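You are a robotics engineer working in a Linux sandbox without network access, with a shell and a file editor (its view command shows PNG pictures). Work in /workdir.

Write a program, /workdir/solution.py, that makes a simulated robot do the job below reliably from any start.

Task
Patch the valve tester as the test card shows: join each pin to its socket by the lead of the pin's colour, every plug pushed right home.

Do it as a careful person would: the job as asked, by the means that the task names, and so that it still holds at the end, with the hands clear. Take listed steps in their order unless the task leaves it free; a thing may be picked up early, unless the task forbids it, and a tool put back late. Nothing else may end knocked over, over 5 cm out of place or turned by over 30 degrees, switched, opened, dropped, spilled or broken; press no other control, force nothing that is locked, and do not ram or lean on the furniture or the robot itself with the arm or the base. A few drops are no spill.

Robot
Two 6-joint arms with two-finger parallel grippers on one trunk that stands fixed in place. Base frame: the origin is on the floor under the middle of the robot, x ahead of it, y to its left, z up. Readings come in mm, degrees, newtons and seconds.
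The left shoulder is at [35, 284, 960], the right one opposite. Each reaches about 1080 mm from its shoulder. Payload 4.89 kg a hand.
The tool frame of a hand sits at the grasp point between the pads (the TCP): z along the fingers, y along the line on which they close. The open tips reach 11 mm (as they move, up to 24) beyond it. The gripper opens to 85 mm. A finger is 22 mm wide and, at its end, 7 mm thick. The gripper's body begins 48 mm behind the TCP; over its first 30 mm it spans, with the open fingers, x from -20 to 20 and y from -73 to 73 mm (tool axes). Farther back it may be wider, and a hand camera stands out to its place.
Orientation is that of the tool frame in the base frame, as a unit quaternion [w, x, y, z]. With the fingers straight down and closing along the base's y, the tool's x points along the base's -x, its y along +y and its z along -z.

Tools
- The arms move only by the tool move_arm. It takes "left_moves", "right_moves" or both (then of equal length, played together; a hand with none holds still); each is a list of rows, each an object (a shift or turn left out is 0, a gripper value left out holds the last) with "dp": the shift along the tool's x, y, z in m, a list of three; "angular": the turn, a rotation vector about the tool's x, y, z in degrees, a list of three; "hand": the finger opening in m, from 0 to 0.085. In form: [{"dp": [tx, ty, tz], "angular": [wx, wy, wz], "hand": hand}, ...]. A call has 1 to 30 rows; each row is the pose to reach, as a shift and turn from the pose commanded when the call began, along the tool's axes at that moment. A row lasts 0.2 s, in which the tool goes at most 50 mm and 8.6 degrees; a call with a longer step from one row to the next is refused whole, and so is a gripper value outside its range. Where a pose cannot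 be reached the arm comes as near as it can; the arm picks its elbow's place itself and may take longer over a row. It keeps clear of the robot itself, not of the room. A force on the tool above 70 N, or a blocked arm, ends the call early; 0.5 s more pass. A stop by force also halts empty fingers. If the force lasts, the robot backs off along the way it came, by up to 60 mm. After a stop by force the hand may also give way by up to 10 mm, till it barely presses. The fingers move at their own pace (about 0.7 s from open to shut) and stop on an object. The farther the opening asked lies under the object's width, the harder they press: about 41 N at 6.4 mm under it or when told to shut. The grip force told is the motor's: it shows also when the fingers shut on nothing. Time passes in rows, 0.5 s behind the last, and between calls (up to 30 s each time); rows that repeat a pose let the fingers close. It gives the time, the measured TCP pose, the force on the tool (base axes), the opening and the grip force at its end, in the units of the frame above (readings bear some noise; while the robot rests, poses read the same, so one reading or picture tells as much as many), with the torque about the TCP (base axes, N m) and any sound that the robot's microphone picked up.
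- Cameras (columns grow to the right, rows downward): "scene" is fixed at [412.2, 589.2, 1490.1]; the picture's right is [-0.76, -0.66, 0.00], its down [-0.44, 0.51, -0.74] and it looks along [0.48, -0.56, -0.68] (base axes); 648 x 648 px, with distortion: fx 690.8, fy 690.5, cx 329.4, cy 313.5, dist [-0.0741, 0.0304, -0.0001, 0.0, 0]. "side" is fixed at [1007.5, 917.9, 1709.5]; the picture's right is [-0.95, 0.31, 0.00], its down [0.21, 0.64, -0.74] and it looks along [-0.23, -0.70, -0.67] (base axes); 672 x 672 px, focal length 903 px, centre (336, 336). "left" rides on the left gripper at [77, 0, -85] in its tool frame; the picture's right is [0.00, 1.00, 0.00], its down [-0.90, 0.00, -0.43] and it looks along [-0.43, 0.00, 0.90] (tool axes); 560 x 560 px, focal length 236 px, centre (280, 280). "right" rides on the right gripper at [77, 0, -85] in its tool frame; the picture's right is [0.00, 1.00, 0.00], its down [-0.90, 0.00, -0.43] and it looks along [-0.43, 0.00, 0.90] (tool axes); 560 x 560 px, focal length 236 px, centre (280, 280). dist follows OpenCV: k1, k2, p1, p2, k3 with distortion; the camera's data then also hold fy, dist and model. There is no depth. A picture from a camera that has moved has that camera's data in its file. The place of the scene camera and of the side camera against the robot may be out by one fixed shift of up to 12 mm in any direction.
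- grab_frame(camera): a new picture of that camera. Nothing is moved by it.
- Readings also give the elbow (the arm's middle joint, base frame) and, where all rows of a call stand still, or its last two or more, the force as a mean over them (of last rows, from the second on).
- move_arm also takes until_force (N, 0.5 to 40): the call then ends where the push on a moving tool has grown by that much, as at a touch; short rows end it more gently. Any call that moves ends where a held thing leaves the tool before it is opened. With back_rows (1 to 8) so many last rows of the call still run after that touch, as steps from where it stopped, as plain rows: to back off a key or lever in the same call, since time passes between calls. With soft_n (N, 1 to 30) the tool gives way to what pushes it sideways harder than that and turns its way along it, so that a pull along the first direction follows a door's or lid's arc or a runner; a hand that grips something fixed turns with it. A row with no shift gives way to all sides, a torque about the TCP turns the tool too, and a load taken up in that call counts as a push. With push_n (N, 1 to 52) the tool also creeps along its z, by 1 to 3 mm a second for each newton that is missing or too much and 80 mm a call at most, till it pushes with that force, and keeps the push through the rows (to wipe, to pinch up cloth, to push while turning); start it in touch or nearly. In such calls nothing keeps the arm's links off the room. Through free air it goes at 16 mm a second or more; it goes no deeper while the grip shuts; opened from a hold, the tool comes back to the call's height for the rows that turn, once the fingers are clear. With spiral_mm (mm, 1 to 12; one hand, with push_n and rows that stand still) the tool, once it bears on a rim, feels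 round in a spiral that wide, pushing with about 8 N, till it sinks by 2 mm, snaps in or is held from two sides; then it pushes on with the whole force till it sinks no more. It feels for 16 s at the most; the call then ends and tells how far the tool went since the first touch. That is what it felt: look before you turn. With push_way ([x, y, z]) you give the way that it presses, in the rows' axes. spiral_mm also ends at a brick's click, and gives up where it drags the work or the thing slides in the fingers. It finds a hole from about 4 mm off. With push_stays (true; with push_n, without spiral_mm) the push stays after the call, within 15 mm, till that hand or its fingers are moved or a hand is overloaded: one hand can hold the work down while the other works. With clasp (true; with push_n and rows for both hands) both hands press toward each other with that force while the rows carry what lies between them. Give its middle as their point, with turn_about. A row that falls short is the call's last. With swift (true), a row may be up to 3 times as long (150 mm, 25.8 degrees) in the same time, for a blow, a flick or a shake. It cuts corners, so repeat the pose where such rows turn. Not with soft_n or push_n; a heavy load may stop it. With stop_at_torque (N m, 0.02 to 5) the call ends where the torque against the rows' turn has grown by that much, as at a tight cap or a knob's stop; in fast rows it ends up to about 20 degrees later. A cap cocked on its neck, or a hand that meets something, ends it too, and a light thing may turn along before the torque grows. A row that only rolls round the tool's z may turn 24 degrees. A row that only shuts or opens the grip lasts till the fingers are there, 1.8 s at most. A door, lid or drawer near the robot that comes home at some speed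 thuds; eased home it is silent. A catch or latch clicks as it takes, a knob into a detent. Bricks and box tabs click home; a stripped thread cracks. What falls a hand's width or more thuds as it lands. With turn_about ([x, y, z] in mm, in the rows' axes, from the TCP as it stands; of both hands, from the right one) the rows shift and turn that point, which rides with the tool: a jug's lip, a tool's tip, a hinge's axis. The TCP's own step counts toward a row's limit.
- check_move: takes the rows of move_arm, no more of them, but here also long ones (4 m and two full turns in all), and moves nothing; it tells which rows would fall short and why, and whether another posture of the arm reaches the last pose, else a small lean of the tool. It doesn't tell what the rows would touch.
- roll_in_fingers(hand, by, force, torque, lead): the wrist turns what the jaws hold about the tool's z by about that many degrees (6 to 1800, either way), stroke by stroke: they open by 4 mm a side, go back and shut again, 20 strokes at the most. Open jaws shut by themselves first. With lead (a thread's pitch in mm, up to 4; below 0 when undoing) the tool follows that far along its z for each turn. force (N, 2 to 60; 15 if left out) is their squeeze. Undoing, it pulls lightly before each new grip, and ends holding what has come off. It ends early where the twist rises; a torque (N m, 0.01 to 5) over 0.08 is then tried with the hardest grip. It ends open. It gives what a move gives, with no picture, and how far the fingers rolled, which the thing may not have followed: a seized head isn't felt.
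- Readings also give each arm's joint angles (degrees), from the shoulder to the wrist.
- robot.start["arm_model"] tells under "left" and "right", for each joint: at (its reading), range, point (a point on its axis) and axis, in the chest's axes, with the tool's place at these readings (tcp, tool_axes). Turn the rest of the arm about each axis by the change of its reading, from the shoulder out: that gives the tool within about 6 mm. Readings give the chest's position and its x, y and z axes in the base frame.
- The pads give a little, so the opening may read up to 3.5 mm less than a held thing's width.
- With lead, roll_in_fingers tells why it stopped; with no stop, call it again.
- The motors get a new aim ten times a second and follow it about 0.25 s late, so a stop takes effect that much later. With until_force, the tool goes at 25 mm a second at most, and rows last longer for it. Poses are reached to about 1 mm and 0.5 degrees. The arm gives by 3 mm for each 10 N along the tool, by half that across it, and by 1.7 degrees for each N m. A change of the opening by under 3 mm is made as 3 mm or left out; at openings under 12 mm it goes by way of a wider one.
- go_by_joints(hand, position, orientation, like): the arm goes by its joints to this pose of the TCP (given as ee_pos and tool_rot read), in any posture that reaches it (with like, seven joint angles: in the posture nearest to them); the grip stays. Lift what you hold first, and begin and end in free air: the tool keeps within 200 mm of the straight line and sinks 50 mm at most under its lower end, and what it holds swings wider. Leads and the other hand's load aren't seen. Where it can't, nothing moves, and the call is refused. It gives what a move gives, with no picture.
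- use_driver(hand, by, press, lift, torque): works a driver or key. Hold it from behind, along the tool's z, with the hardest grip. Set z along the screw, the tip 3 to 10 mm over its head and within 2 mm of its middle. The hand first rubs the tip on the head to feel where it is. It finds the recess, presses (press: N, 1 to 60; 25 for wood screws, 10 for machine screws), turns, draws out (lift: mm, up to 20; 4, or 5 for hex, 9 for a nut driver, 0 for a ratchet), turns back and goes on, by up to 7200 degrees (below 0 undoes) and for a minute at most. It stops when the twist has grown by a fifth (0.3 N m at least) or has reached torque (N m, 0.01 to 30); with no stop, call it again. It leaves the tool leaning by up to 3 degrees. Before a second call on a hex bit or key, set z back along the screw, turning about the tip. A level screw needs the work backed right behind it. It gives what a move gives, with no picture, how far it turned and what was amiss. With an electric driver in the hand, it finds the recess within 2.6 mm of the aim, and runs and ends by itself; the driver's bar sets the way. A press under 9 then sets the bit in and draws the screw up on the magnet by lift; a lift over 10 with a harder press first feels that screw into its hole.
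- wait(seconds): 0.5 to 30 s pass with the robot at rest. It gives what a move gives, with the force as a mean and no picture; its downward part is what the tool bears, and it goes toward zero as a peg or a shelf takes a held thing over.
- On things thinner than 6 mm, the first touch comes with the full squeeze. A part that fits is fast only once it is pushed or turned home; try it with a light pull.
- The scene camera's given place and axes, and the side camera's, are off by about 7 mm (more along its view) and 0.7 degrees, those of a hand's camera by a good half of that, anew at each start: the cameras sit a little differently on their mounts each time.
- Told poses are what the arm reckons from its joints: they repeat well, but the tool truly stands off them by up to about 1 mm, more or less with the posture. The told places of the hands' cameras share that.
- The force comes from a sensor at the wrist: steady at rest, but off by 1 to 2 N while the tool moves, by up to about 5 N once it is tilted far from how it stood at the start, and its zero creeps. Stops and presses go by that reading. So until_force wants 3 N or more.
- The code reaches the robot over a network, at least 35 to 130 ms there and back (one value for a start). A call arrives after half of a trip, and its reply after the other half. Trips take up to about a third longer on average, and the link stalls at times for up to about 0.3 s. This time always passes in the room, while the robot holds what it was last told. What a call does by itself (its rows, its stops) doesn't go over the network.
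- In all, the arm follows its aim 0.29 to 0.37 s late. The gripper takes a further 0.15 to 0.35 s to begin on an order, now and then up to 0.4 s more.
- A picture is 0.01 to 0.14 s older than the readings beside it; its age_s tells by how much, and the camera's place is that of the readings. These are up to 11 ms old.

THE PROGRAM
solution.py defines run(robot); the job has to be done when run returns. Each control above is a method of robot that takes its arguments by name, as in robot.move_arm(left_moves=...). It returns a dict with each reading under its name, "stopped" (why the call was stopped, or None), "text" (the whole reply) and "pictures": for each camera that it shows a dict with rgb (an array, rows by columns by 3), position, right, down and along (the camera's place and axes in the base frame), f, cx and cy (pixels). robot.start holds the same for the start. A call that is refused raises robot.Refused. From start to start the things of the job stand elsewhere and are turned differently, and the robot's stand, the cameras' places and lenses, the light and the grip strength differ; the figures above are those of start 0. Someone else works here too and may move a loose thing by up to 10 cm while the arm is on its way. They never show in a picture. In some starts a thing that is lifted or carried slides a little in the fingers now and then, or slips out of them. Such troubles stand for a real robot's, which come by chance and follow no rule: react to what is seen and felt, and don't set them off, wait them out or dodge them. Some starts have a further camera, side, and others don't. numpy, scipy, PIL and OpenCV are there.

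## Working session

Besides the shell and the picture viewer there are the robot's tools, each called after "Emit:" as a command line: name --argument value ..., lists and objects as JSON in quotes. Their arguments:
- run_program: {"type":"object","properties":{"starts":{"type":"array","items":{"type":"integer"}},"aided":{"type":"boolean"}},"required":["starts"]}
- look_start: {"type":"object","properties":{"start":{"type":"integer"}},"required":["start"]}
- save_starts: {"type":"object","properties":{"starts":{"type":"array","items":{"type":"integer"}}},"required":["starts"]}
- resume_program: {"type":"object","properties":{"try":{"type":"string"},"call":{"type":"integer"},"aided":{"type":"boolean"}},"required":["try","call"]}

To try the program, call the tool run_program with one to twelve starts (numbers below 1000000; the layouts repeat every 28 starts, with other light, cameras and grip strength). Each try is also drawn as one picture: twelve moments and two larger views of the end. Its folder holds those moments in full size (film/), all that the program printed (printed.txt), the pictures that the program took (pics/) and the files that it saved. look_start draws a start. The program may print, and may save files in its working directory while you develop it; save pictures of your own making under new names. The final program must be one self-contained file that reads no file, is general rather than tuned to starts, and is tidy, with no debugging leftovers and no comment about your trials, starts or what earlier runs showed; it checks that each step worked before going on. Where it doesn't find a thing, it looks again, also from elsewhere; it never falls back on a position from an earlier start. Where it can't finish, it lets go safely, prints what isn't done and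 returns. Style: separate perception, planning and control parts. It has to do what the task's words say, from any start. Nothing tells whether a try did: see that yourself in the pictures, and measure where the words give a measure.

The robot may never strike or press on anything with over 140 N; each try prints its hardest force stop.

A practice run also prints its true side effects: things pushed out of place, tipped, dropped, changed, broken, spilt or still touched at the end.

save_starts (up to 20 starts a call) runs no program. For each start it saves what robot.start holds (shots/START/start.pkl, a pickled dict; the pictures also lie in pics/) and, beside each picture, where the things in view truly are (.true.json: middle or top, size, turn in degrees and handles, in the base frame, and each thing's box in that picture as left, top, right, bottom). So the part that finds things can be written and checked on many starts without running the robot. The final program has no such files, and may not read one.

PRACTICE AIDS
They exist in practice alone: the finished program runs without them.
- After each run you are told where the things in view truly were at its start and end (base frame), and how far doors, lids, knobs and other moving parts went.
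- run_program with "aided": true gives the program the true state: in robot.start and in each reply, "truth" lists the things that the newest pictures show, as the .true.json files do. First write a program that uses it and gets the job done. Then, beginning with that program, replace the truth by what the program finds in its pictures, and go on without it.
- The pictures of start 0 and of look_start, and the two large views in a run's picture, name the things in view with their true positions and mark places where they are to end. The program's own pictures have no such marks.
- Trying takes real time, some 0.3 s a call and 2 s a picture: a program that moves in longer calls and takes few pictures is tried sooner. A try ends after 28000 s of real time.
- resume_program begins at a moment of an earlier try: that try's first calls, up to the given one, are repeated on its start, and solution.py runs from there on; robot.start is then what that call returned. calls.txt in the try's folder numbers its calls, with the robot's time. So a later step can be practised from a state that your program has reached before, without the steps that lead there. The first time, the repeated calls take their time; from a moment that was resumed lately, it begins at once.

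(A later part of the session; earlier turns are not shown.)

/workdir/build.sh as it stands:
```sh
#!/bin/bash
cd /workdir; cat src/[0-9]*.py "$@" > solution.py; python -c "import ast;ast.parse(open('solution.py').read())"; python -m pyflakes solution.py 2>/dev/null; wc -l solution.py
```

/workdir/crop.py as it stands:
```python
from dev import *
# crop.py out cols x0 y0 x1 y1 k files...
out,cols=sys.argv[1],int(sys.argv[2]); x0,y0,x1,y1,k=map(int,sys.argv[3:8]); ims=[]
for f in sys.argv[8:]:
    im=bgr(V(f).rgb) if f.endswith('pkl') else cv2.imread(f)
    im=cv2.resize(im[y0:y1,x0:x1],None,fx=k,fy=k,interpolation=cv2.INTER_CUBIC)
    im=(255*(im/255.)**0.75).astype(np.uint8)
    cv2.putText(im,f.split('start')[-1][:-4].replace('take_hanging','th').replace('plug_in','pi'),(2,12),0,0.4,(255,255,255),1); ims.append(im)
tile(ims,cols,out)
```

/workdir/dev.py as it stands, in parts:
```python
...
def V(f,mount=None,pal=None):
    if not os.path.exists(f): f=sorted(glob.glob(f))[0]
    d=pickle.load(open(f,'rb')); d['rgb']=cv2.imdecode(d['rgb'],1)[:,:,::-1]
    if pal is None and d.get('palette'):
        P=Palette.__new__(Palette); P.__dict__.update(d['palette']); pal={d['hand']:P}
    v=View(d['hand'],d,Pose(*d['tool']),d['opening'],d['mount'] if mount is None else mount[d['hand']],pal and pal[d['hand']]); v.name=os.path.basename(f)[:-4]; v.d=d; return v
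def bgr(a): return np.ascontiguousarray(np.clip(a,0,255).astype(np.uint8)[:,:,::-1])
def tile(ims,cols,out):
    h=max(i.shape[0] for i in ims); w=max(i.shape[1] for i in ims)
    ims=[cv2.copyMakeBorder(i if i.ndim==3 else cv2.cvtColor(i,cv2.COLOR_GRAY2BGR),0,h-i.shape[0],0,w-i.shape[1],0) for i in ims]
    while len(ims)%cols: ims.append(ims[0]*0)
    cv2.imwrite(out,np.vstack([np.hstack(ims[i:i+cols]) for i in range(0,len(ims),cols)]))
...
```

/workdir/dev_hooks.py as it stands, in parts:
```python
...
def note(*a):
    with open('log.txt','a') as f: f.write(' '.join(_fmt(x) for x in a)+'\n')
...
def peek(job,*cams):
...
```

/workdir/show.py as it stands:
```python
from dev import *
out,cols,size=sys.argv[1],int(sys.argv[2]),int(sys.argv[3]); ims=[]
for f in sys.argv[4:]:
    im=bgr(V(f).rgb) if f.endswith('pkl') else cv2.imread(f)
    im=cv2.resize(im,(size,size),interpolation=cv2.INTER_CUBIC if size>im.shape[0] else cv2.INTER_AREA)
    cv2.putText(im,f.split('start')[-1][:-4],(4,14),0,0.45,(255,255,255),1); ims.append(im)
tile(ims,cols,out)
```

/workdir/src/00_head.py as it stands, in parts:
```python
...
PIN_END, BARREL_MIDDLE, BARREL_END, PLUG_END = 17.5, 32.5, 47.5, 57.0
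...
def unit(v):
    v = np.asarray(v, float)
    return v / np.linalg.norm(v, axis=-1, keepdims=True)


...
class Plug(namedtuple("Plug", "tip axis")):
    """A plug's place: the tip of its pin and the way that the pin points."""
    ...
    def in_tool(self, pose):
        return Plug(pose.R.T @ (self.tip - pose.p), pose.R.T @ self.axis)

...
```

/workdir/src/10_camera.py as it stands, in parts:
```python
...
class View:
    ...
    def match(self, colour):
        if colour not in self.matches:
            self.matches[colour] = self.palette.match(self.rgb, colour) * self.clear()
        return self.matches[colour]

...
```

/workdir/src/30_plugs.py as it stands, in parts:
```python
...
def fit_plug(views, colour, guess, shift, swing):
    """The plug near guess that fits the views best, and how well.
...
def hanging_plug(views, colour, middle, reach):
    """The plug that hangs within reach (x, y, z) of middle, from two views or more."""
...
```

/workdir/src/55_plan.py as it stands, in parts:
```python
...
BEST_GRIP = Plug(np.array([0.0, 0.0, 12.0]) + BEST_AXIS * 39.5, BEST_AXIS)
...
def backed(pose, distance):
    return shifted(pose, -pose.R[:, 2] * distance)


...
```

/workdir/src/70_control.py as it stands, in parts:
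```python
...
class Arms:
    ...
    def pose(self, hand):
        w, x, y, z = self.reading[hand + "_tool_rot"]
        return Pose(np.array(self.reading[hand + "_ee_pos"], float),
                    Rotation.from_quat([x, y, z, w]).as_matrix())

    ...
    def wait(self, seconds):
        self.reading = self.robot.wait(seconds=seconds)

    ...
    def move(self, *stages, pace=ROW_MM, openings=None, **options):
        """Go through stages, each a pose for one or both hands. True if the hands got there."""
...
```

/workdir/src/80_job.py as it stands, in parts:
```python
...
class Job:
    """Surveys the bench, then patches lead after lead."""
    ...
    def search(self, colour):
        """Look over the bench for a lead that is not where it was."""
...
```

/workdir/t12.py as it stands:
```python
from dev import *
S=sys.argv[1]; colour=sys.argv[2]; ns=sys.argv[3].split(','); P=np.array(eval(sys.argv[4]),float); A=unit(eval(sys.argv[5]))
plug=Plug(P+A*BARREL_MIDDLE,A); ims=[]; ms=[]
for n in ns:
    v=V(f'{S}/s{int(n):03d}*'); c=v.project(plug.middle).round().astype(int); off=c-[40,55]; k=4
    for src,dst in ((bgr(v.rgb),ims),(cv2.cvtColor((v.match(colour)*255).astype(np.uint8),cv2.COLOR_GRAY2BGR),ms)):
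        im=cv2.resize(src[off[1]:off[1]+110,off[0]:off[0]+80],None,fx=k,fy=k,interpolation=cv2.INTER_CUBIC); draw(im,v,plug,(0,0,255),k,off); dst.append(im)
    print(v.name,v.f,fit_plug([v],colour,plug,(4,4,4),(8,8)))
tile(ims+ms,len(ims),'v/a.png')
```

```bash
cd /workdir && python t12.py runs/007_start6 yellow 56,57,58,59,60 "[734,212,820.2]" "[-0.06,-0.02,-1]"
```

```text
s056_left_watch_hanging_yellow 235.9 (Plug(tip=array([733. , 210.1, 789.9]), axis=array([ 0. , -0.2, -1. ])), 0.9015531098401105)
s057_left_watch_hanging_yellow 235.9 (Plug(tip=array([737.2, 208. , 787.4]), axis=array([ 0.1, -0.1, -1. ])), 0.8168600329922304)
s058_left_watch_hanging_yellow 235.9 (Plug(tip=array([734.5, 210.1, 788.2]), axis=array([-0. , -0.1, -1. ])), 0.9428915228884391)
s059_left_take_hanging_yellow 235.9 (Plug(tip=array([744.3, 197.3, 790.5]), axis=array([ 0.2, -0.3, -0.9])), 0.9856776768272673)
s060_left_take_hanging_yellow 235.9 (Plug(tip=array([746.7, 197.1, 789.3]), axis=array([ 0.1, -0.2, -1. ])), 0.9414549209177493)
```

View /workdir/v/a.png

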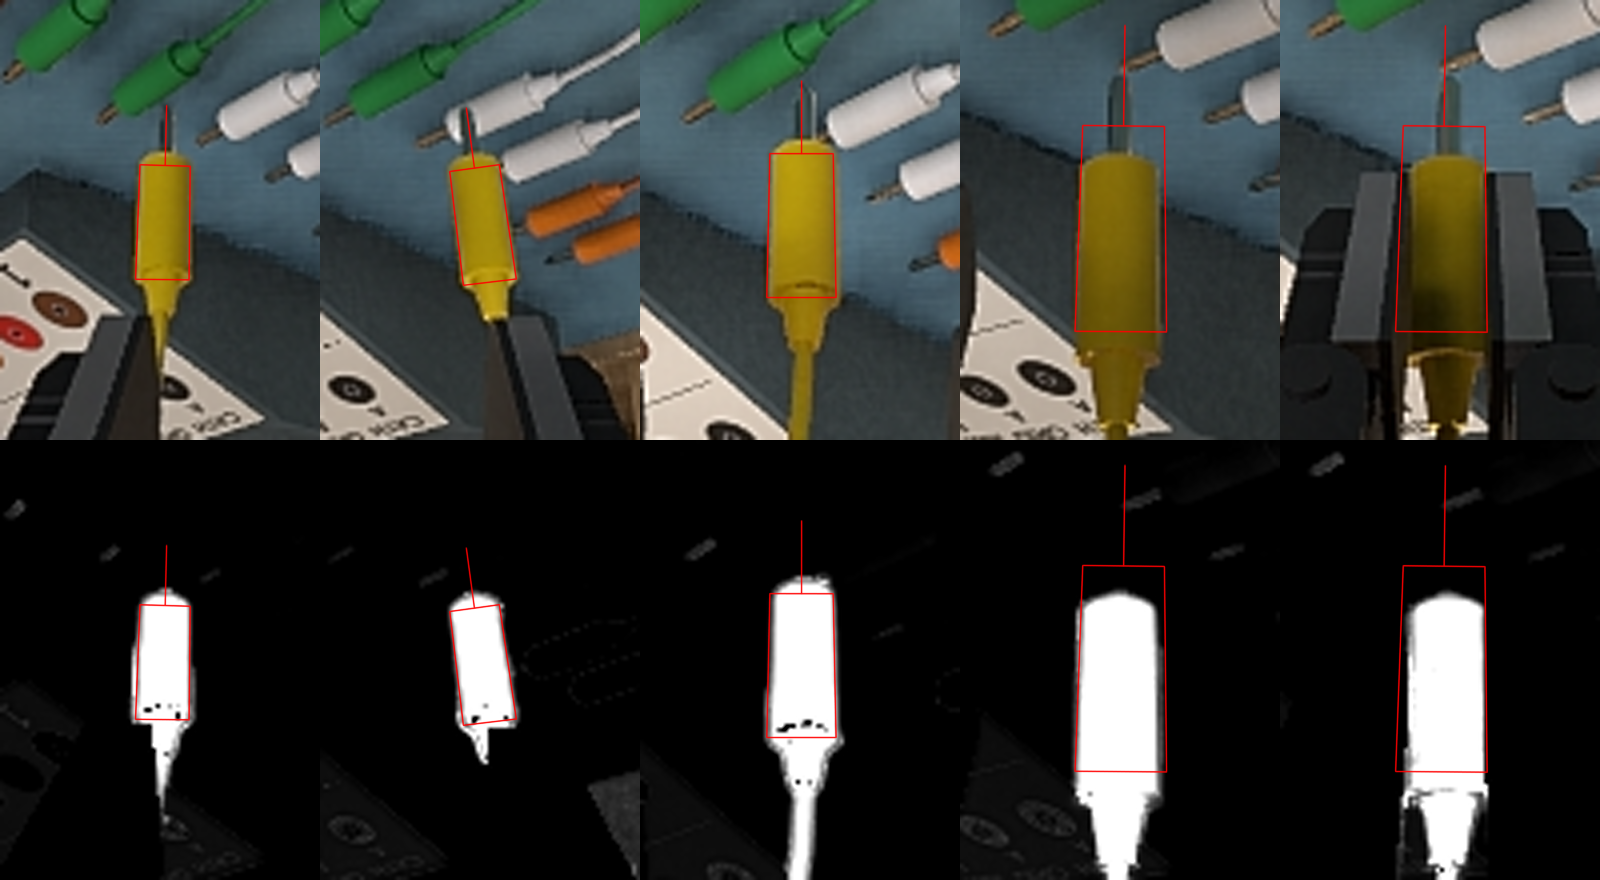

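```bash
cd /workdir && cat > t13.py <<'E'
from dev import *
for S in sys.argv[1:]:
    L=open(S+'/log.txt').read().split('\n')
    for i,l in enumerate(L):
        if l.startswith('refit'):
            snaps=[x.split()[-1] for x in L[i:i+8] if 'snap' in x and 'take_hanging' in x][:2]
            if len(snaps)<2: continue
            num=lambda t:np.array([float(x) for x in t.split()])
            m=re.match(r'refit Plug\(mid \[(.*?)\] ax \[(.*?)\]\) (\S+)',l); A=unit(num(m[2])); plug=Plug(num(m[1])+A*BARREL_MIDDLE,A)
            h=[x for x in L[i-4:i] if x.startswith('hanging')][-1]; hm=re.search(r'held Plug\(mid \[(.*?)\] ax \[(.*?)\]',h)
            colour=snaps[0].split('_')[-1]; out=[]
            v=V(S+'/'+snaps[0]+'.pkl'); p,f=fit_plug([v],colour,plug,(5,5,5),(5,5))
            ray=unit(plug.middle-v.position); d=p.middle-plug.middle
            perp=np.cross(v.tool.R[:,1],ray)
            print(S[-2:],snaps[0][:9],colour[:4],m[3],'ray %.1f perp %.1f y %.1f fit %.2f'%(d@ray,d@perp,d@v.tool.R[:,1],f),'ang %.0f'%np.degrees(np.arctan2(*p.in_tool(v.tool).axis[[0,2]])),'ax',np.round(A*100)[:2],'held',np.round(num(hm[1])-plug.middle),np.round(num(hm[2])*100))
E
python t13.py runs/007_start{1,4,6,19,25}
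```

```text
t1 s023_left blue 0.93 ray 3.2 perp 0.9 y 0.3 fit 0.99 ang 32 ax [-7. -2.] held [-50. -57. 186.] [-45. -59. -68.]
t1 s028_righ blue 0.93 ray 6.9 perp -0.5 y -0.5 fit 0.98 ang 37 ax [18. 19.] held [ 59.  43. 183.] [ 63.  38. -67.]
t1 s041_righ purp 0.90 ray 3.7 perp 0.1 y 0.7 fit 0.99 ang 34 ax [ 4. 11.] held [ 14.  68. 185.] [ 47.  59. -66.]
t1 s046_left purp 0.89 ray 0.4 perp -0.6 y 0.0 fit 0.97 ang 37 ax [39.  3.] held [ 60. -50. 176.] [ 63. -38. -68.]
t4 s023_left blue 0.91 ray 2.2 perp 1.4 y 0.0 fit 1.00 ang 33 ax [-3. -3.] held [-52. -57. 187.] [-45. -59. -67.]
t4 s028_righ blue 0.94 ray 5.9 perp 0.2 y 0.7 fit 0.93 ang 38 ax [19. 21.] held [ 59.  44. 183.] [ 63.  38. -68.]
t4 s042_righ purp 0.95 ray -0.3 perp -0.1 y 0.4 fit 1.00 ang 34 ax [-4.  4.] held [-55.  60. 204.] [-59.  67. -46.]
t4 s047_left purp 0.92 ray 1.0 perp 1.2 y 0.0 fit 0.98 ang 33 ax [  6. -10.] held [ 58. -43. 185.] [ 63. -38. -68.]
t4 s081_left yell 0.81 ray 8.2 perp -2.7 y -1.0 fit 0.96 ang 34 ax [-5. -1.] held [-60. -47. 187.] [-45. -59. -66.]
t4 s086_righ yell 0.82 ray -3.5 perp 0.4 y 0.2 fit 0.82 ang 26 ax [ 3. 21.] held [ 65.  38. 178.] [ 63.  38. -67.]
t6 s023_left blue 0.96 ray 5.2 perp 1.5 y 0.4 fit 1.00 ang 32 ax [-6. -0.] held [-50. -62. 191.] [-45. -58. -67.]
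t6 s028_righ blue 0.94 ray 4.7 perp 0.6 y 0.2 fit 0.96 ang 35 ax [15. 15.] held [ 55.  46. 186.] [ 63.  38. -68.]
t6 s041_righ purp 0.91 ray 1.5 perp 0.5 y 0.2 fit 0.98 ang 32 ax [1. 9.] held [-16.  76. 189.] [  3.  73. -69.]
t6 s046_left purp 0.92 ray 2.0 perp 1.0 y 0.5 fit 0.99 ang 32 ax [22. -6.] held [ 63. -46. 179.] [ 63. -38. -67.]
t6 s059_left yell 0.83 ray 10.5 perp -5.2 y -1.0 fit 0.97 ang 32 ax [-6. -2.] held [-60. -54. 202.] [-59. -67. -46.]
t6 s064_righ yell 0.89 ray 2.4 perp 0.4 y 0.3 fit 0.97 ang 34 ax [-3. 10.] held [ 66.  41. 182.] [ 63.  37. -68.]
19 s022_left blue 0.95 ray 1.2 perp 0.8 y -0.7 fit 1.00 ang 35 ax [-8. -1.] held [-52. -58. 186.] [-45. -59. -67.]
19 s027_righ blue 0.96 ray 4.0 perp 0.1 y -0.5 fit 1.00 ang 35 ax [21. 21.] held [ 58.  43. 183.] [ 63.  38. -68.]
19 s047_righ purp 0.93 ray 0.3 perp 0.2 y 0.2 fit 1.00 ang 35 ax [ 4. 13.] held [-57.  54. 225.] [-72.  69.  -8.]
19 s052_left purp 0.90 ray 1.0 perp 0.9 y -1.1 fit 0.99 ang 35 ax [0. 1.] held [ 53. -50. 193.] [ 64. -37. -68.]
25 s023_left blue 0.92 ray 1.9 perp 1.1 y -0.1 fit 1.00 ang 34 ax [-3. -5.] held [-10. -74. 185.] [  3. -74. -67.]
25 s028_righ blue 0.91 ray 6.4 perp -0.1 y 0.0 fit 0.93 ang 32 ax [30.  0.] held [ 64.  44. 178.] [ 63.  38. -68.]
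25 s041_righ purp 0.93 ray 0.0 perp -0.6 y 0.0 fit 0.99 ang 33 ax [-3.  4.] held [-51.  58. 188.] [-45.  59. -67.]
25 s046_left purp 0.90 ray 1.6 perp 0.9 y 0.1 fit 0.99 ang 35 ax [ 18. -11.] held [ 68. -38. 189.] [ 76. -33. -57.]
```

```bash
cd /workdir && S=runs/007_start6; T=runs/007_start4; python show.py v/a.jpg 3 560 $S/s056* $S/s058* $S/s059* $T/s078* $T/s080* $T/s081*; grep -B12 -A3 "snap s059" $S/log.txt | cut -c1-150
```

```text
   [157] present t=282.4 real=373 n=13  R [ 641.3 -100.9 1071.5] e=1.2/0.5 F=[ 0.4 -0.9  0.1] o=11.5  
   [158] present t=286.8 real=379 n=18  R [ 667.   156.1 1040.5] e=1.7/0.5 F=[ 0.4 -0.1  0.7] o=11.5  
   [159] watch_hanging t=289.3 real=383 n=9  L [705.2 292.6 896.3] e=0.2/0.3 F=[-1.3 -2.1  0.7] o=44.8  
   [161] snap s056_left_watch_hanging_yellow
   [162] watch_hanging t=295.2 real=388 n=3  L [655.9 242.5 896.3] e=0.7/0.5 F=[-0.2 -2.2  0.2] o=44.8  
   [163] snap s057_left_watch_hanging_yellow
hanging Plug(mid [734.1 211.7 819.8] ax [-0.07 -0.   -1.  ]) 0.82 expected [728.5 219.8 818.2] held Plug(mid [ 674.2  157.9 1022.2] ax [-0.59 -0.67 -0
   [164] watch_hanging t=297.4 real=391 n=5  L [715.  234.8 874.5] e=0.5/0.2 F=[-0.7 -2.2  0.3] o=44.8  
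   [165] snap s058_left_watch_hanging_yellow
refit Plug(mid [734.  212.  820.2] ax [-0.06 -0.02 -1.  ]) 0.83
   [166] take_hanging t=299.2 real=394 n=5  L [729.5 217.  838. ] e=1.0/0.3 F=[-0.4 -2.2  0.7] o=44.8  
   [167] settle t=300.1 real=396 n=1  L [730.6 217.6 837.1] e=0.7/0.4 F=[-0.6 -2.1  0.5] o=44.8  
   [168] snap s059_left_take_hanging_yellow
   [169] take_hanging t=301.7 real=398 n=1  L [730.5 217.6 837. ] e=0.1/0.0 F=[-0.5 -2.3  0.9] o=12.1  
grip left Plug(mid [ 3.9 -0.  17.6] ax [0.57 0.   0.82])
   [170] snap s060_left_take_hanging_yellow
```

View /workdir/v/a.jpg

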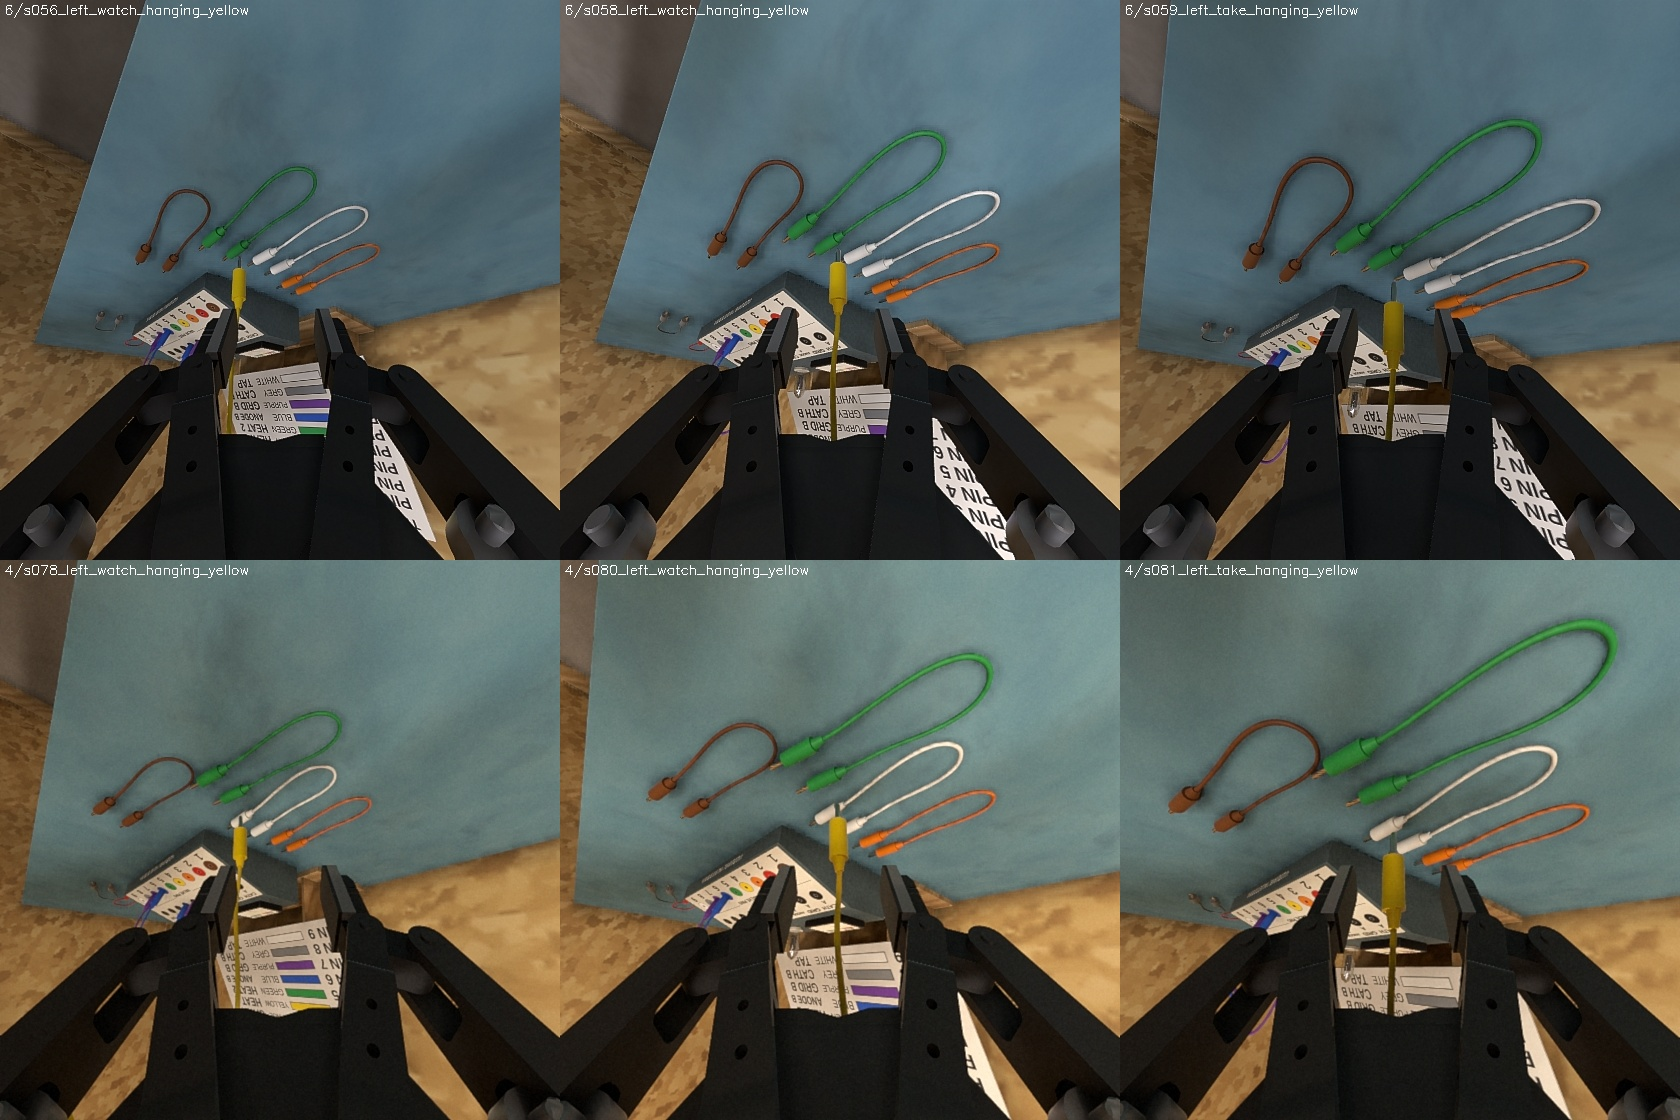

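```bash
cd /workdir && cat > t14.py <<'E'
from dev import *
for S,ns,P0 in (('runs/007_start6',(56,57,58,59),[734,212,820.2]),('runs/007_start4',(78,79,80,81),None)):
    vs=[V(f'{S}/s{n:03d}*') for n in ns]
    for v in vs: print(v.name,v.d['other'][0],v.tool.p,v.d['time'],v.picture['age_s'], v.d['mount'])
    mid=vs[3].tool.p+vs[3].tool.R@BEST_GRIP.middle
    for idx in [(0,1),(0,2),(1,2),(0,3),(1,3),(2,3),(0,1,2,3)]:
        p,f=hanging_plug([vs[i] for i in idx],'yellow',mid,(30,30,20)); print(idx,p and p.middle,p and np.round(p.axis*100),round(f,2))
E
python t14.py; grep "truth" runs/007_start6/log.txt | head -3; ls runs/007_start6/film
```

```text
s056_left_watch_hanging_yellow [ 667.   155.9 1040.7] [705.1 292.6 896.1] 293.8 0.047 [ 3.3  0.7 -8.   0.1 -0.2 -0. ]
s057_left_watch_hanging_yellow [ 666.9  155.9 1040.7] [655.9 242.5 896.3] 295.2 0.051 [ 3.3  0.7 -8.   0.1 -0.2 -0. ]
s058_left_watch_hanging_yellow [ 667.   155.9 1040.7] [715.  234.8 874.5] 297.4 0.027 [ 3.3  0.7 -8.   0.1 -0.2 -0. ]
s059_left_take_hanging_yellow [ 667.   156.  1040.7] [730.6 217.6 837.1] 300.1 0.024 [ 3.3  0.7 -8.   0.1 -0.2 -0. ]
(0, 1) [733.9 211.9 820.1] [  -8.    0. -100.] 0.83
(0, 2) [732.3 214.4 821.7] [  -7.    0. -100.] 0.88
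(1, 2) [736.5 210.1 818.8] [  -3.   -3. -100.] 0.86
(0, 3) [735.2 209.9 819. ] [-19.  14. -97.] 0.72
(1, 3) [733.3 212.4 821.8] [  5. -11. -99.] 0.73
(2, 3) [727.  220.4 826.7] [ 18. -24. -95.] 0.77
(0, 1, 2, 3) [734.  211.9 820.2] [  -5.   -2. -100.] 0.77
s078_left_watch_hanging_yellow [ 689.9  213.8 1023.4] [724.7 352.9 899.2] 374.4 0.026 [1.2 2.9 2.  0.2 0.  0.3]
s079_left_watch_hanging_yellow [ 689.9  213.8 1023.4] [674.  304.4 897.6] 375.8 0.035 [1.2 2.9 2.  0.2 0.  0.3]
s080_left_watch_hanging_yellow [ 690.   213.6 1023.5] [739.8 289.8 873.5] 378.0 0.022 [1.2 2.9 2.  0.2 0.  0.3]
s081_left_take_hanging_yellow [ 690.   213.7 1023.4] [757.2 272.  835.6] 380.2 0.032 [1.2 2.9 2.  0.2 0.  0.3]
(0, 1) [760.6 266.9 818.8] [  -5.   -1. -100.] 0.8
(0, 2) [758.7 269.5 820.5] [  -8.    1. -100.] 0.87
(1, 2) [763.4 264.6 815.4] [   1.   -6. -100.] 0.88
(0, 3) [763.2 263.1 818.1] [-15.  10. -98.] 0.82
(1, 3) [759.9 267.2 818.6] [  9. -11. -99.] 0.79
(2, 3) [756.3 271.8 821.3] [ 12. -19. -98.] 0.79
(0, 1, 2, 3) [760.5 266.9 818.9] [  -5.   -2. -100.] 0.78
   truth [[[797.00, -44.00, 826.00], -108.00, 78], [[840.00, -140.00, 811.00], 116.00, 20]]
   truth [[[798.00, -43.00, 826.00], -105.00, 83], [[840.00, -140.00, 811.00], 116.00, 20]]
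   truth [[[799.00, -44.00, 825.00], -106.00, 85], [[840.00, -140.00, 811.00], 116.00, 20]]
00_0s.png
01_46s.png
02_81s.png
03_119s.png
04_174s.png
05_242s.png
06_306s.png
07_421s.png
08_558s.png
09_689s.png
10_735s.png
11_739s.png
```

```bash
cd /workdir && sed -n 164,170p runs/007_start6/calls.txt; cat > e5.py <<'E'
def run(robot):
    job=Job(robot); A=job.arms; TAG[0]='_yellow'
    p0=A.pose('left')
    for d in (0,10,20,30,45,0):
        A.move({'left':backed(p0,d)},pace=10); A.wait(3)
        r=robot.grab_frame(camera='left'); note(d,[(t['name'],t['centre'],t.get('yaw'),t.get('tilt'),t.get('corners')) for t in r['truth'] if 'yellow' in t['name']])
        if d in (0,45): peek(job,'scene','right')
    try: peek(job,'side')
    except Exception as e: print(e)
E
./build.sh dev_hooks.py e5.py
```

```text
164 297.4 s move_arm
165 297.4 s grab_frame
166 299.2 s move_arm
167 300.1 s move_arm
168 300.2 s grab_frame
169 301.7 s move_arm
170 301.8 s grab_frame
1579 solution.py
```

Emit:
resume_program --try "007_start6" --call 168 --aided true

```text
start 6: the program ran to its end; ended at 330 s after 25 calls; force stops 0; side effects: vt yellow lead b is still touched; vt yellow lead is still touched; picture: runs/008_start6/film.png
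truly, at the start (base frame, mm): brown test lead middle [684.0, 160.0, 743.0]; brown test plug middle [675.0, 74.0, 746.0], turned 5.0 degrees; brown test plug middle [708.0, 77.0, 746.0], turned 5.0 degrees; red test lead middle [814.0, -421.0, 743.0]; red test plug middle [795.0, -336.0, 746.0], turned 1.0 degrees; red test plug middle [829.0, -335.0, 746.0], turned 1.0 degrees; orange test lead middle [883.0, 242.0, 743.0]; orange test plug middle [865.0, 157.0, 746.0], turned 0.0 degrees; orange test plug middle [899.0, 156.0, 746.0], turned 0.0 degrees; yellow test lead middle [637.0, -427.0, 743.0]; yellow test plug middle [653.0, -341.0, 746.0], turned -22.0 degrees; yellow test plug middle [684.0, -353.0, 746.0], turned -21.0 degrees; green test lead middle [739.0, 251.0, 743.0]; green test plug middle [722.0, 165.0, 746.0], turned 0.0 degrees; green test plug middle [756.0, 165.0, 746.0], turned 0.0 degrees; blue test lead middle [955.0, -398.0, 743.0]
truly, at the end (base frame, mm): brown test lead middle [684.0, 160.0, 743.0]; brown test plug middle [675.0, 74.0, 746.0], turned 5.0 degrees; brown test plug middle [708.0, 77.0, 746.0], turned 5.0 degrees; red test lead middle [814.0, -421.0, 743.0]; red test plug middle [795.0, -336.0, 746.0], turned 1.0 degrees; red test plug middle [829.0, -335.0, 746.0], turned 1.0 degrees; orange test lead middle [883.0, 242.0, 743.0]; orange test plug middle [865.0, 157.0, 746.0], turned 0.0 degrees; orange test plug middle [899.0, 156.0, 746.0], turned 0.0 degrees; yellow test lead middle [727.0, 209.0, 957.0]; yellow test plug middle [743.0, 201.0, 816.0], turned -145.0 degrees; yellow test plug middle [672.0, 155.0, 1021.0], turned 70.0 degrees; green test lead middle [739.0, 251.0, 743.0]; green test plug middle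 [722.0, 165.0, 746.0], turned 0.0 degrees; green test plug middle [756.0, 165.0, 746.0], turned 0.0 degrees; blue test lead middle [799.0, -131.0, 872.0]
```

```bash
cd /workdir && grep -v "^   " runs/008_start6/log.txt | cut -c1-420; R=runs/008_start6; ls $R; python show.py v/a.jpg 3 640 $R/s001* $R/s002* $R/s007*
```

```text
0 [[yellow test lead, [728.00, 210.00, 957.00], None, None, [[745.00, 204.00, 845.00], [731.00, 227.00, 961.00], [689.00, 174.00, 1034.00], [689.00, 174.00, 1034.00]]], [yellow test plug, [744.00, 202.00, 816.00], -146.00, 4, None], [yellow test plug, [672.00, 155.00, 1021.00], 70.00, 63, None]]
10 [[yellow test lead, [727.00, 212.00, 958.00], None, None, [[744.00, 208.00, 846.00], [730.00, 230.00, 963.00], [689.00, 174.00, 1034.00], [689.00, 174.00, 1034.00]]], [yellow test plug, [743.00, 206.00, 818.00], -146.00, 4, None], [yellow test plug, [672.00, 155.00, 1021.00], 70.00, 63, None]]
20 [[yellow test lead, [725.00, 214.00, 958.00], None, None, [[741.00, 211.00, 845.00], [729.00, 231.00, 953.00], [689.00, 174.00, 1034.00], [689.00, 174.00, 1034.00]]], [yellow test plug, [740.00, 209.00, 817.00], -141.00, 4, None], [yellow test plug, [672.00, 155.00, 1021.00], 70.00, 63, None]]
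30 [[yellow test lead, [722.00, 214.00, 957.00], None, None, [[737.00, 213.00, 844.00], [723.00, 232.00, 961.00], [689.00, 174.00, 1034.00], [689.00, 174.00, 1034.00]]], [yellow test plug, [737.00, 211.00, 816.00], -135.00, 4, None], [yellow test plug, [672.00, 155.00, 1021.00], 70.00, 63, None]]
45 [[yellow test lead, [722.00, 215.00, 957.00], None, None, [[737.00, 213.00, 844.00], [722.00, 232.00, 962.00], [689.00, 174.00, 1034.00], [689.00, 174.00, 1034.00]]], [yellow test plug, [737.00, 211.00, 816.00], -134.00, 4, None], [yellow test plug, [672.00, 155.00, 1021.00], 70.00, 63, None]]
0 [[yellow test lead, [727.00, 209.00, 957.00], None, None, [[744.00, 203.00, 844.00], [730.00, 227.00, 961.00], [689.00, 174.00, 1034.00], [689.00, 174.00, 1034.00]]], [yellow test plug, [743.00, 201.00, 816.00], -145.00, 4, None], [yellow test plug, [672.00, 155.00, 1021.00], 70.00, 63, None]]
calls.txt
film
film.png
log.txt
pics
printed.txt
s001_scene_run_yellow.jpg
s002_right_run_yellow.pkl
s003_scene_run_yellow.jpg
s004_right_run_yellow.pkl
s005_scene_run_yellow.jpg
s006_right_run_yellow.pkl
s007_side_run_yellow.jpg
solution.py
```

View /workdir/v/a.jpg

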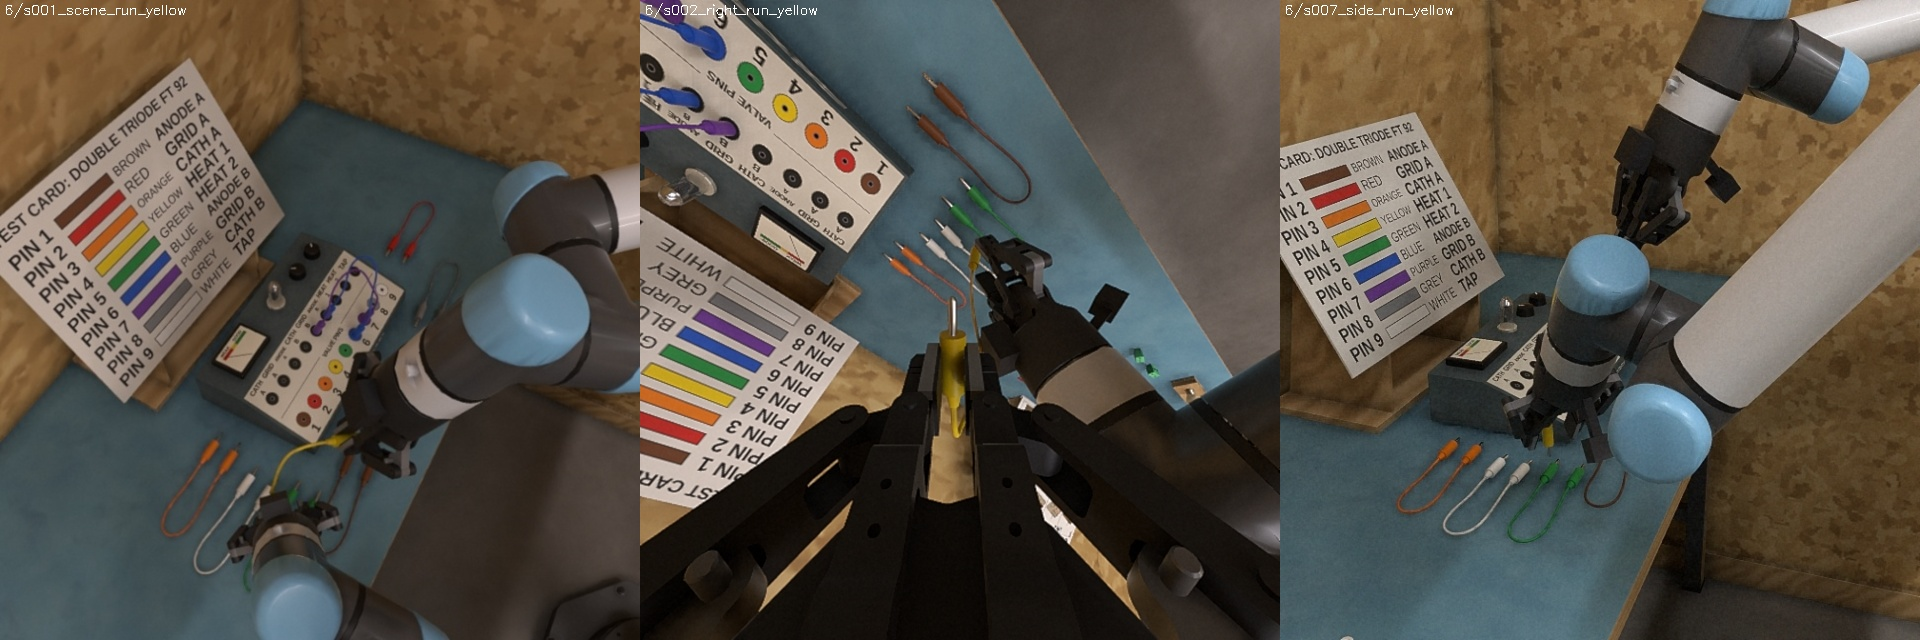

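```bash
cd /workdir && S=runs/007_start19; grep -A12 "===== purple" $S/log.txt | cut -c1-170; grep -A40 "===== grey" $S/log.txt | grep -E "^(pick|hanging|refit|grip)|snap" | cut -c1-170 | head -9; grep -A8 "===== yellow" runs/007_start25/log.txt | cut -c1-170; grep "^order" $S/log.txt
```

```text
===== purple
   [91] rest t=172.5 real=237 n=9  R [ 599.4 -319.7 1021.3] e=1.5/0.2 F=[ 1.7 -0.1 -0.7] o=23.2  
pick purple Plug(mid [1009.5  182.7  746.1] ax [-0.45 -0.89 -0.  ]) [[  7.9 -19.6  -0. ], 41.70] 0.12
   [92] pick_up t=178.3 real=242 n=14  L [1004.5  183.3  829.4] e=0.7/0.1 F=[0.5 0.9 0.5] o=26.4  
   [93] snap s036_left_pick_up_purple
pick purple Plug(mid [1009.1  182.3  746.1] ax [-0.46 -0.89 -0.  ]) [[  7.7 -19.7   0. ], 41.04] 0.03
   [94] pick_up t=181.9 real=247 n=3  L [1004.6  182.5  785.4] e=0.6/0.2 F=[1.2 0.7 1.5] o=26.4  
   [95] pick_up t=183.8 real=249 n=6 {'until_force': 4} L [1004.2  182.2  769.7] e=0.1/0.2 F=[1.  0.8 1.3] o=26.4  
   [96] pick_up t=185.8 real=251 n=1  L [1004.5  181.6  777.7] e=8.0/0.5 F=[1.3 0.9 2.1] o=0.0 STOP stopped in row 1 (left hand): the held thing left the tool; the comman
   [97] snap s037_left_pick_up_purple
   [98] pick_up t=187.3 real=253 n=1  L [1004.8  181.3  776.5] e=1.3/0.1 F=[1.3 0.6 1. ] o=25.9  
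   [99] pick_up t=189.4 real=256 n=7  L [1004.4  182.4  830.3] e=0.7/0.3 F=[1.3 0.4 0.2] o=25.9  
SETBACK purple the fingers missed the plug
pick grey Plug(mid [ 705.2 -240.1  746.1] ax [ 0.5   0.87 -0.  ]) [[ 17.3 -10.    0. ], -120.10] 0.00
   [164] snap s061_right_pick_up_grey
pick grey Plug(mid [ 703.4 -239.8  746.1] ax [ 0.51  0.86 -0.  ]) [[ 17.2 -10.2  -0. ], -120.65] 0.00
grip right Plug(mid [-4.   0.  21.5] ax [0.94 0.   0.34])
   [169] snap s062_right_pick_up_grey
   [175] snap s063_left_watch_hanging_grey
   [177] snap s064_left_watch_hanging_grey
hanging Plug(mid [757.9 226.4 829.1] ax [ 0.01  0.6  -0.8 ]) 0.62 expected [784.6 221.5 819.8] held Plug(mid [ 739.2  160.5 1004.2] ax [-0.45 -0.59 -0.67])
   [180] snap s065_left_watch_hanging_grey
===== yellow
pick yellow Plug(mid [ 685.7 -165.8  745.5] ax [0.17 0.99 0.  ]) [[19.7 -3.4  0. ], -99.67] 0.00
   [148] pick_up t=275.6 real=366 n=20  R [ 685.  -169.6  827.5] e=0.7/0.1 F=[-0.4  0.3  0.4] o=26.3  
   [149] snap s054_right_pick_up_yellow
SETBACK yellow the lead is not where it was
   [151] snap s055_left_patch_yellow
   [152] snap s056_right_patch_yellow
   [153] snap s057_scene_patch_yellow.jpg
   truth [[[686.00, -161.00, 746.00], -11.00, 90], [[719.00, -168.00, 746.00], -11.00, 90]]
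order [blue, purple, grey, brown, red, orange, yellow, green, white]
```

```bash
cd /workdir && cat > t15.py <<'E'
from dev import *
ims=[]
for f,c in (('runs/007_start19/s063*','grey'),('runs/007_start25/s054*','yellow'),('runs/007_start19/s037*','purple')):
    v=V(f); ims+=[bgr(v.rgb),cv2.cvtColor((v.match(c)*255).astype(np.uint8),cv2.COLOR_GRAY2BGR)]
tile(ims[0::2]+ims[1::2],3,'v/a.jpg')
E
python t15.py
```

```text
(no output)
```

View /workdir/v/a.jpg

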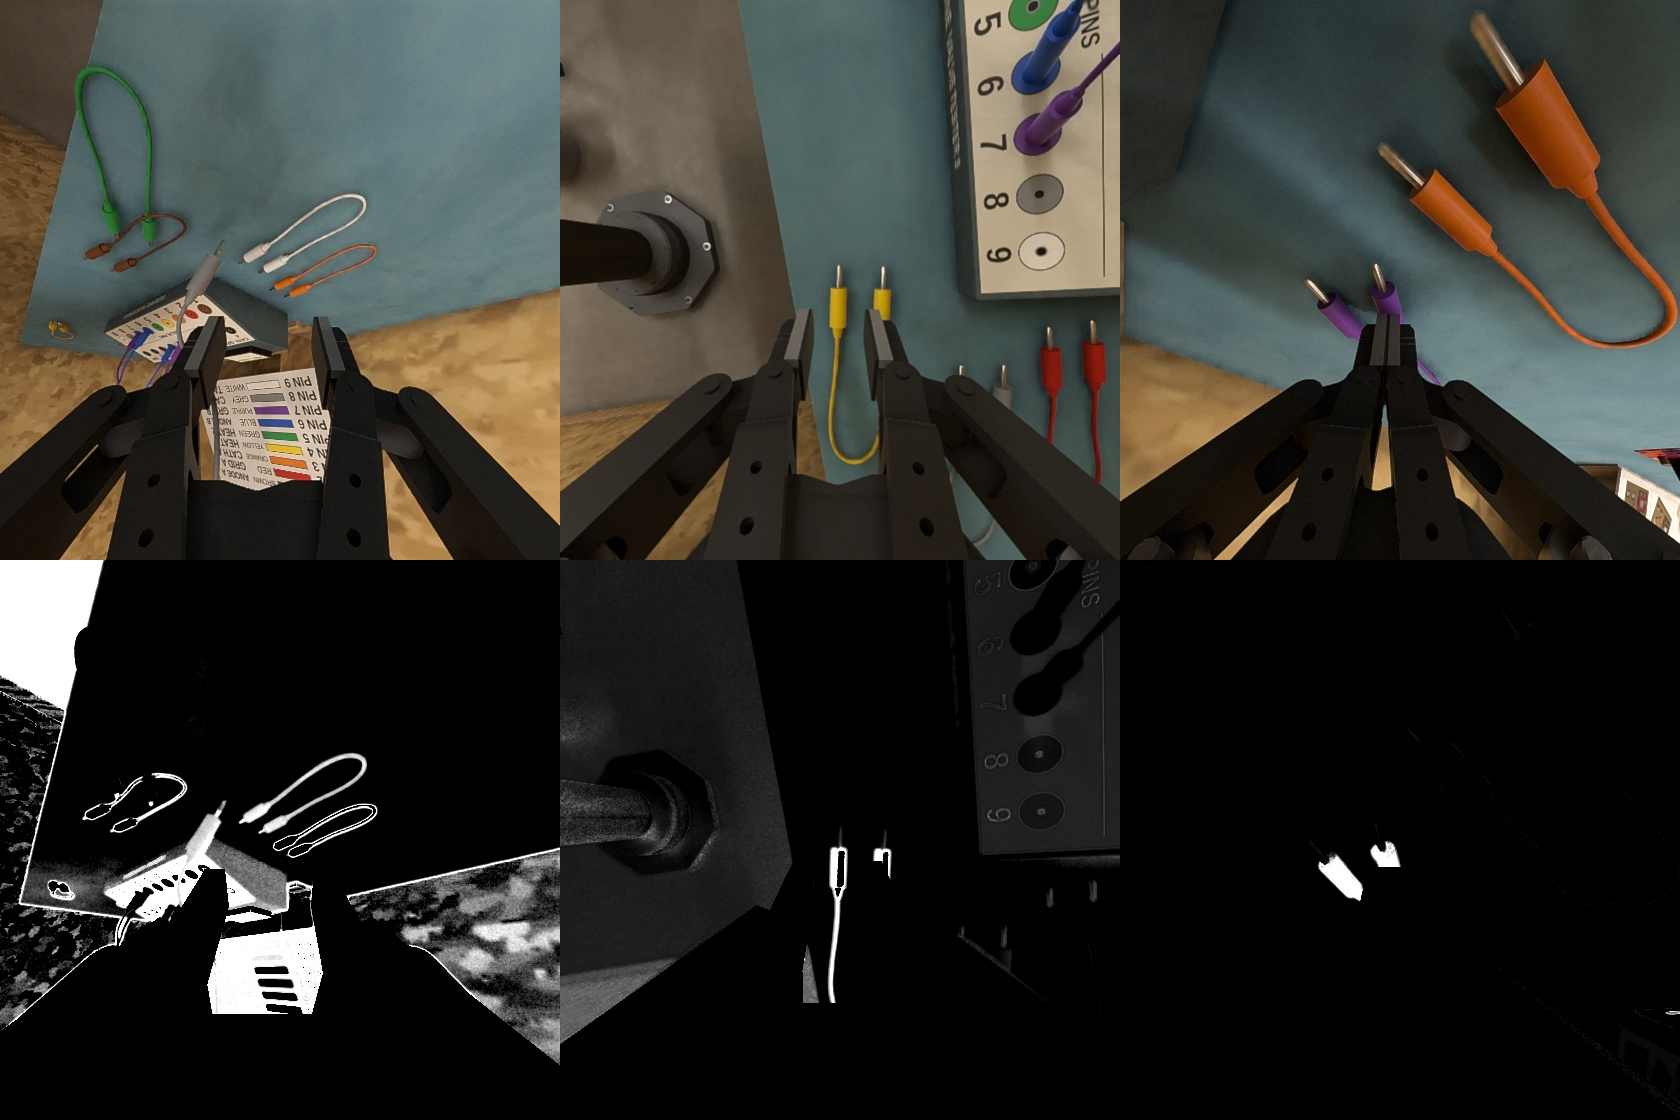

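```bash
cd /workdir && cat t5.py; cat > t16.py <<'E'
from dev import *
import matplotlib; matplotlib.use('Agg'); import matplotlib.pyplot as plt
E
python t16.py; python crop.py v/a.png 2 180 200 380 400 3 runs/007_start19/s036* runs/007_start19/s037*; grep -B1 -A12 "fingers missed" runs/007_start19/log.txt | grep -E "^pick|^grip|pick_up" | cut -c1-150;  grep -A30 "fingers missed" runs/007_start19/log.txt | grep -E "^pick|^grip" | cut -c1-150
```

```text
from dev import *
for s in (0,3,5,9,15,19,21,25):
    run=f'runs/005_start{s}'; T,m=calib(run)
    pal={h:Palette([V(f,m) for f in sorted(glob.glob(run+f'/s0*_{h}_run.pkl'))[-4:]],T) for h in HANDS}
    vs=[V(f,m,pal) for f in sorted(glob.glob(run+'/*leads.pkl'))]; t0=time.time()
    line=f'{s}'; leads={}
    for c in PIN_ROW[:-1]:
        f=distinct(sum([lying_plugs(v,c,T,v.tool.p,300) for v in vs],[])); line+=f" {c[:3]}:"+','.join('%.2f'%x[0] for x in f)
        if c=='grey':
            f=sorted(f[:4],key=lambda x:x.level); leads['grey']=[x.plug for x in f[:2]]; leads['white']=[x.plug for x in f[2:]]; line+=str(np.round([x.level*10 for x in f],1))
        else: leads[c]=[x.plug for x in f[:2]]
    print(line,[covered_leads(v,leads,T.bench) for v in vs],round(time.time()-t0,1))
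   [99] pick_up t=189.4 real=256 n=7  L [1004.4  182.4  830.3] e=0.7/0.3 F=[1.3 0.4 0.2] o=25.9  
pick purple Plug(mid [1010.8  188.9  746.1] ax [-0.52 -0.85  0.  ]) [[  9.9 -18.7   0. ], 47.61] 0.10
   [106] pick_up t=197.5 real=264 n=10  L [1005.8  187.7  829.4] e=0.7/0.2 F=[0.6 0.5 0.8] o=25.9  
   [107] snap s042_left_pick_up_purple
pick purple Plug(mid [1007.4  182.6  746.1] ax [-0.54 -0.84  0.  ]) [[  9.6 -18.8   0. ], 46.81] 0.00
   [108] pick_up t=200.6 real=268 n=3  L [1002.9  182.   785.9] e=0.6/0.5 F=[0.9 0.9 1.4] o=25.9  
   [109] pick_up t=202.7 real=269 n=7 {'until_force': 4} L [1002.2  181.9  769.7] e=0.3/0.6 F=[0.8 0.9 1. ] o=25.9  
pick purple Plug(mid [1010.8  188.9  746.1] ax [-0.52 -0.85  0.  ]) [[  9.9 -18.7   0. ], 47.61] 0.10
pick purple Plug(mid [1007.4  182.6  746.1] ax [-0.54 -0.84  0.  ]) [[  9.6 -18.8   0. ], 46.81] 0.00
grip left Plug(mid [ 3.6  0.  24.5] ax [ 0.95 -0.   -0.31])Traceback (most recent call last):
  File "/workdir/t16.py", line 2, in <module>
    import matplotlib; matplotlib.use('Agg'); import matplotlib.pyplot as plt
    ^^^^^^^^^^^^^^^^^
ModuleNotFoundError: No module named 'matplotlib'
```

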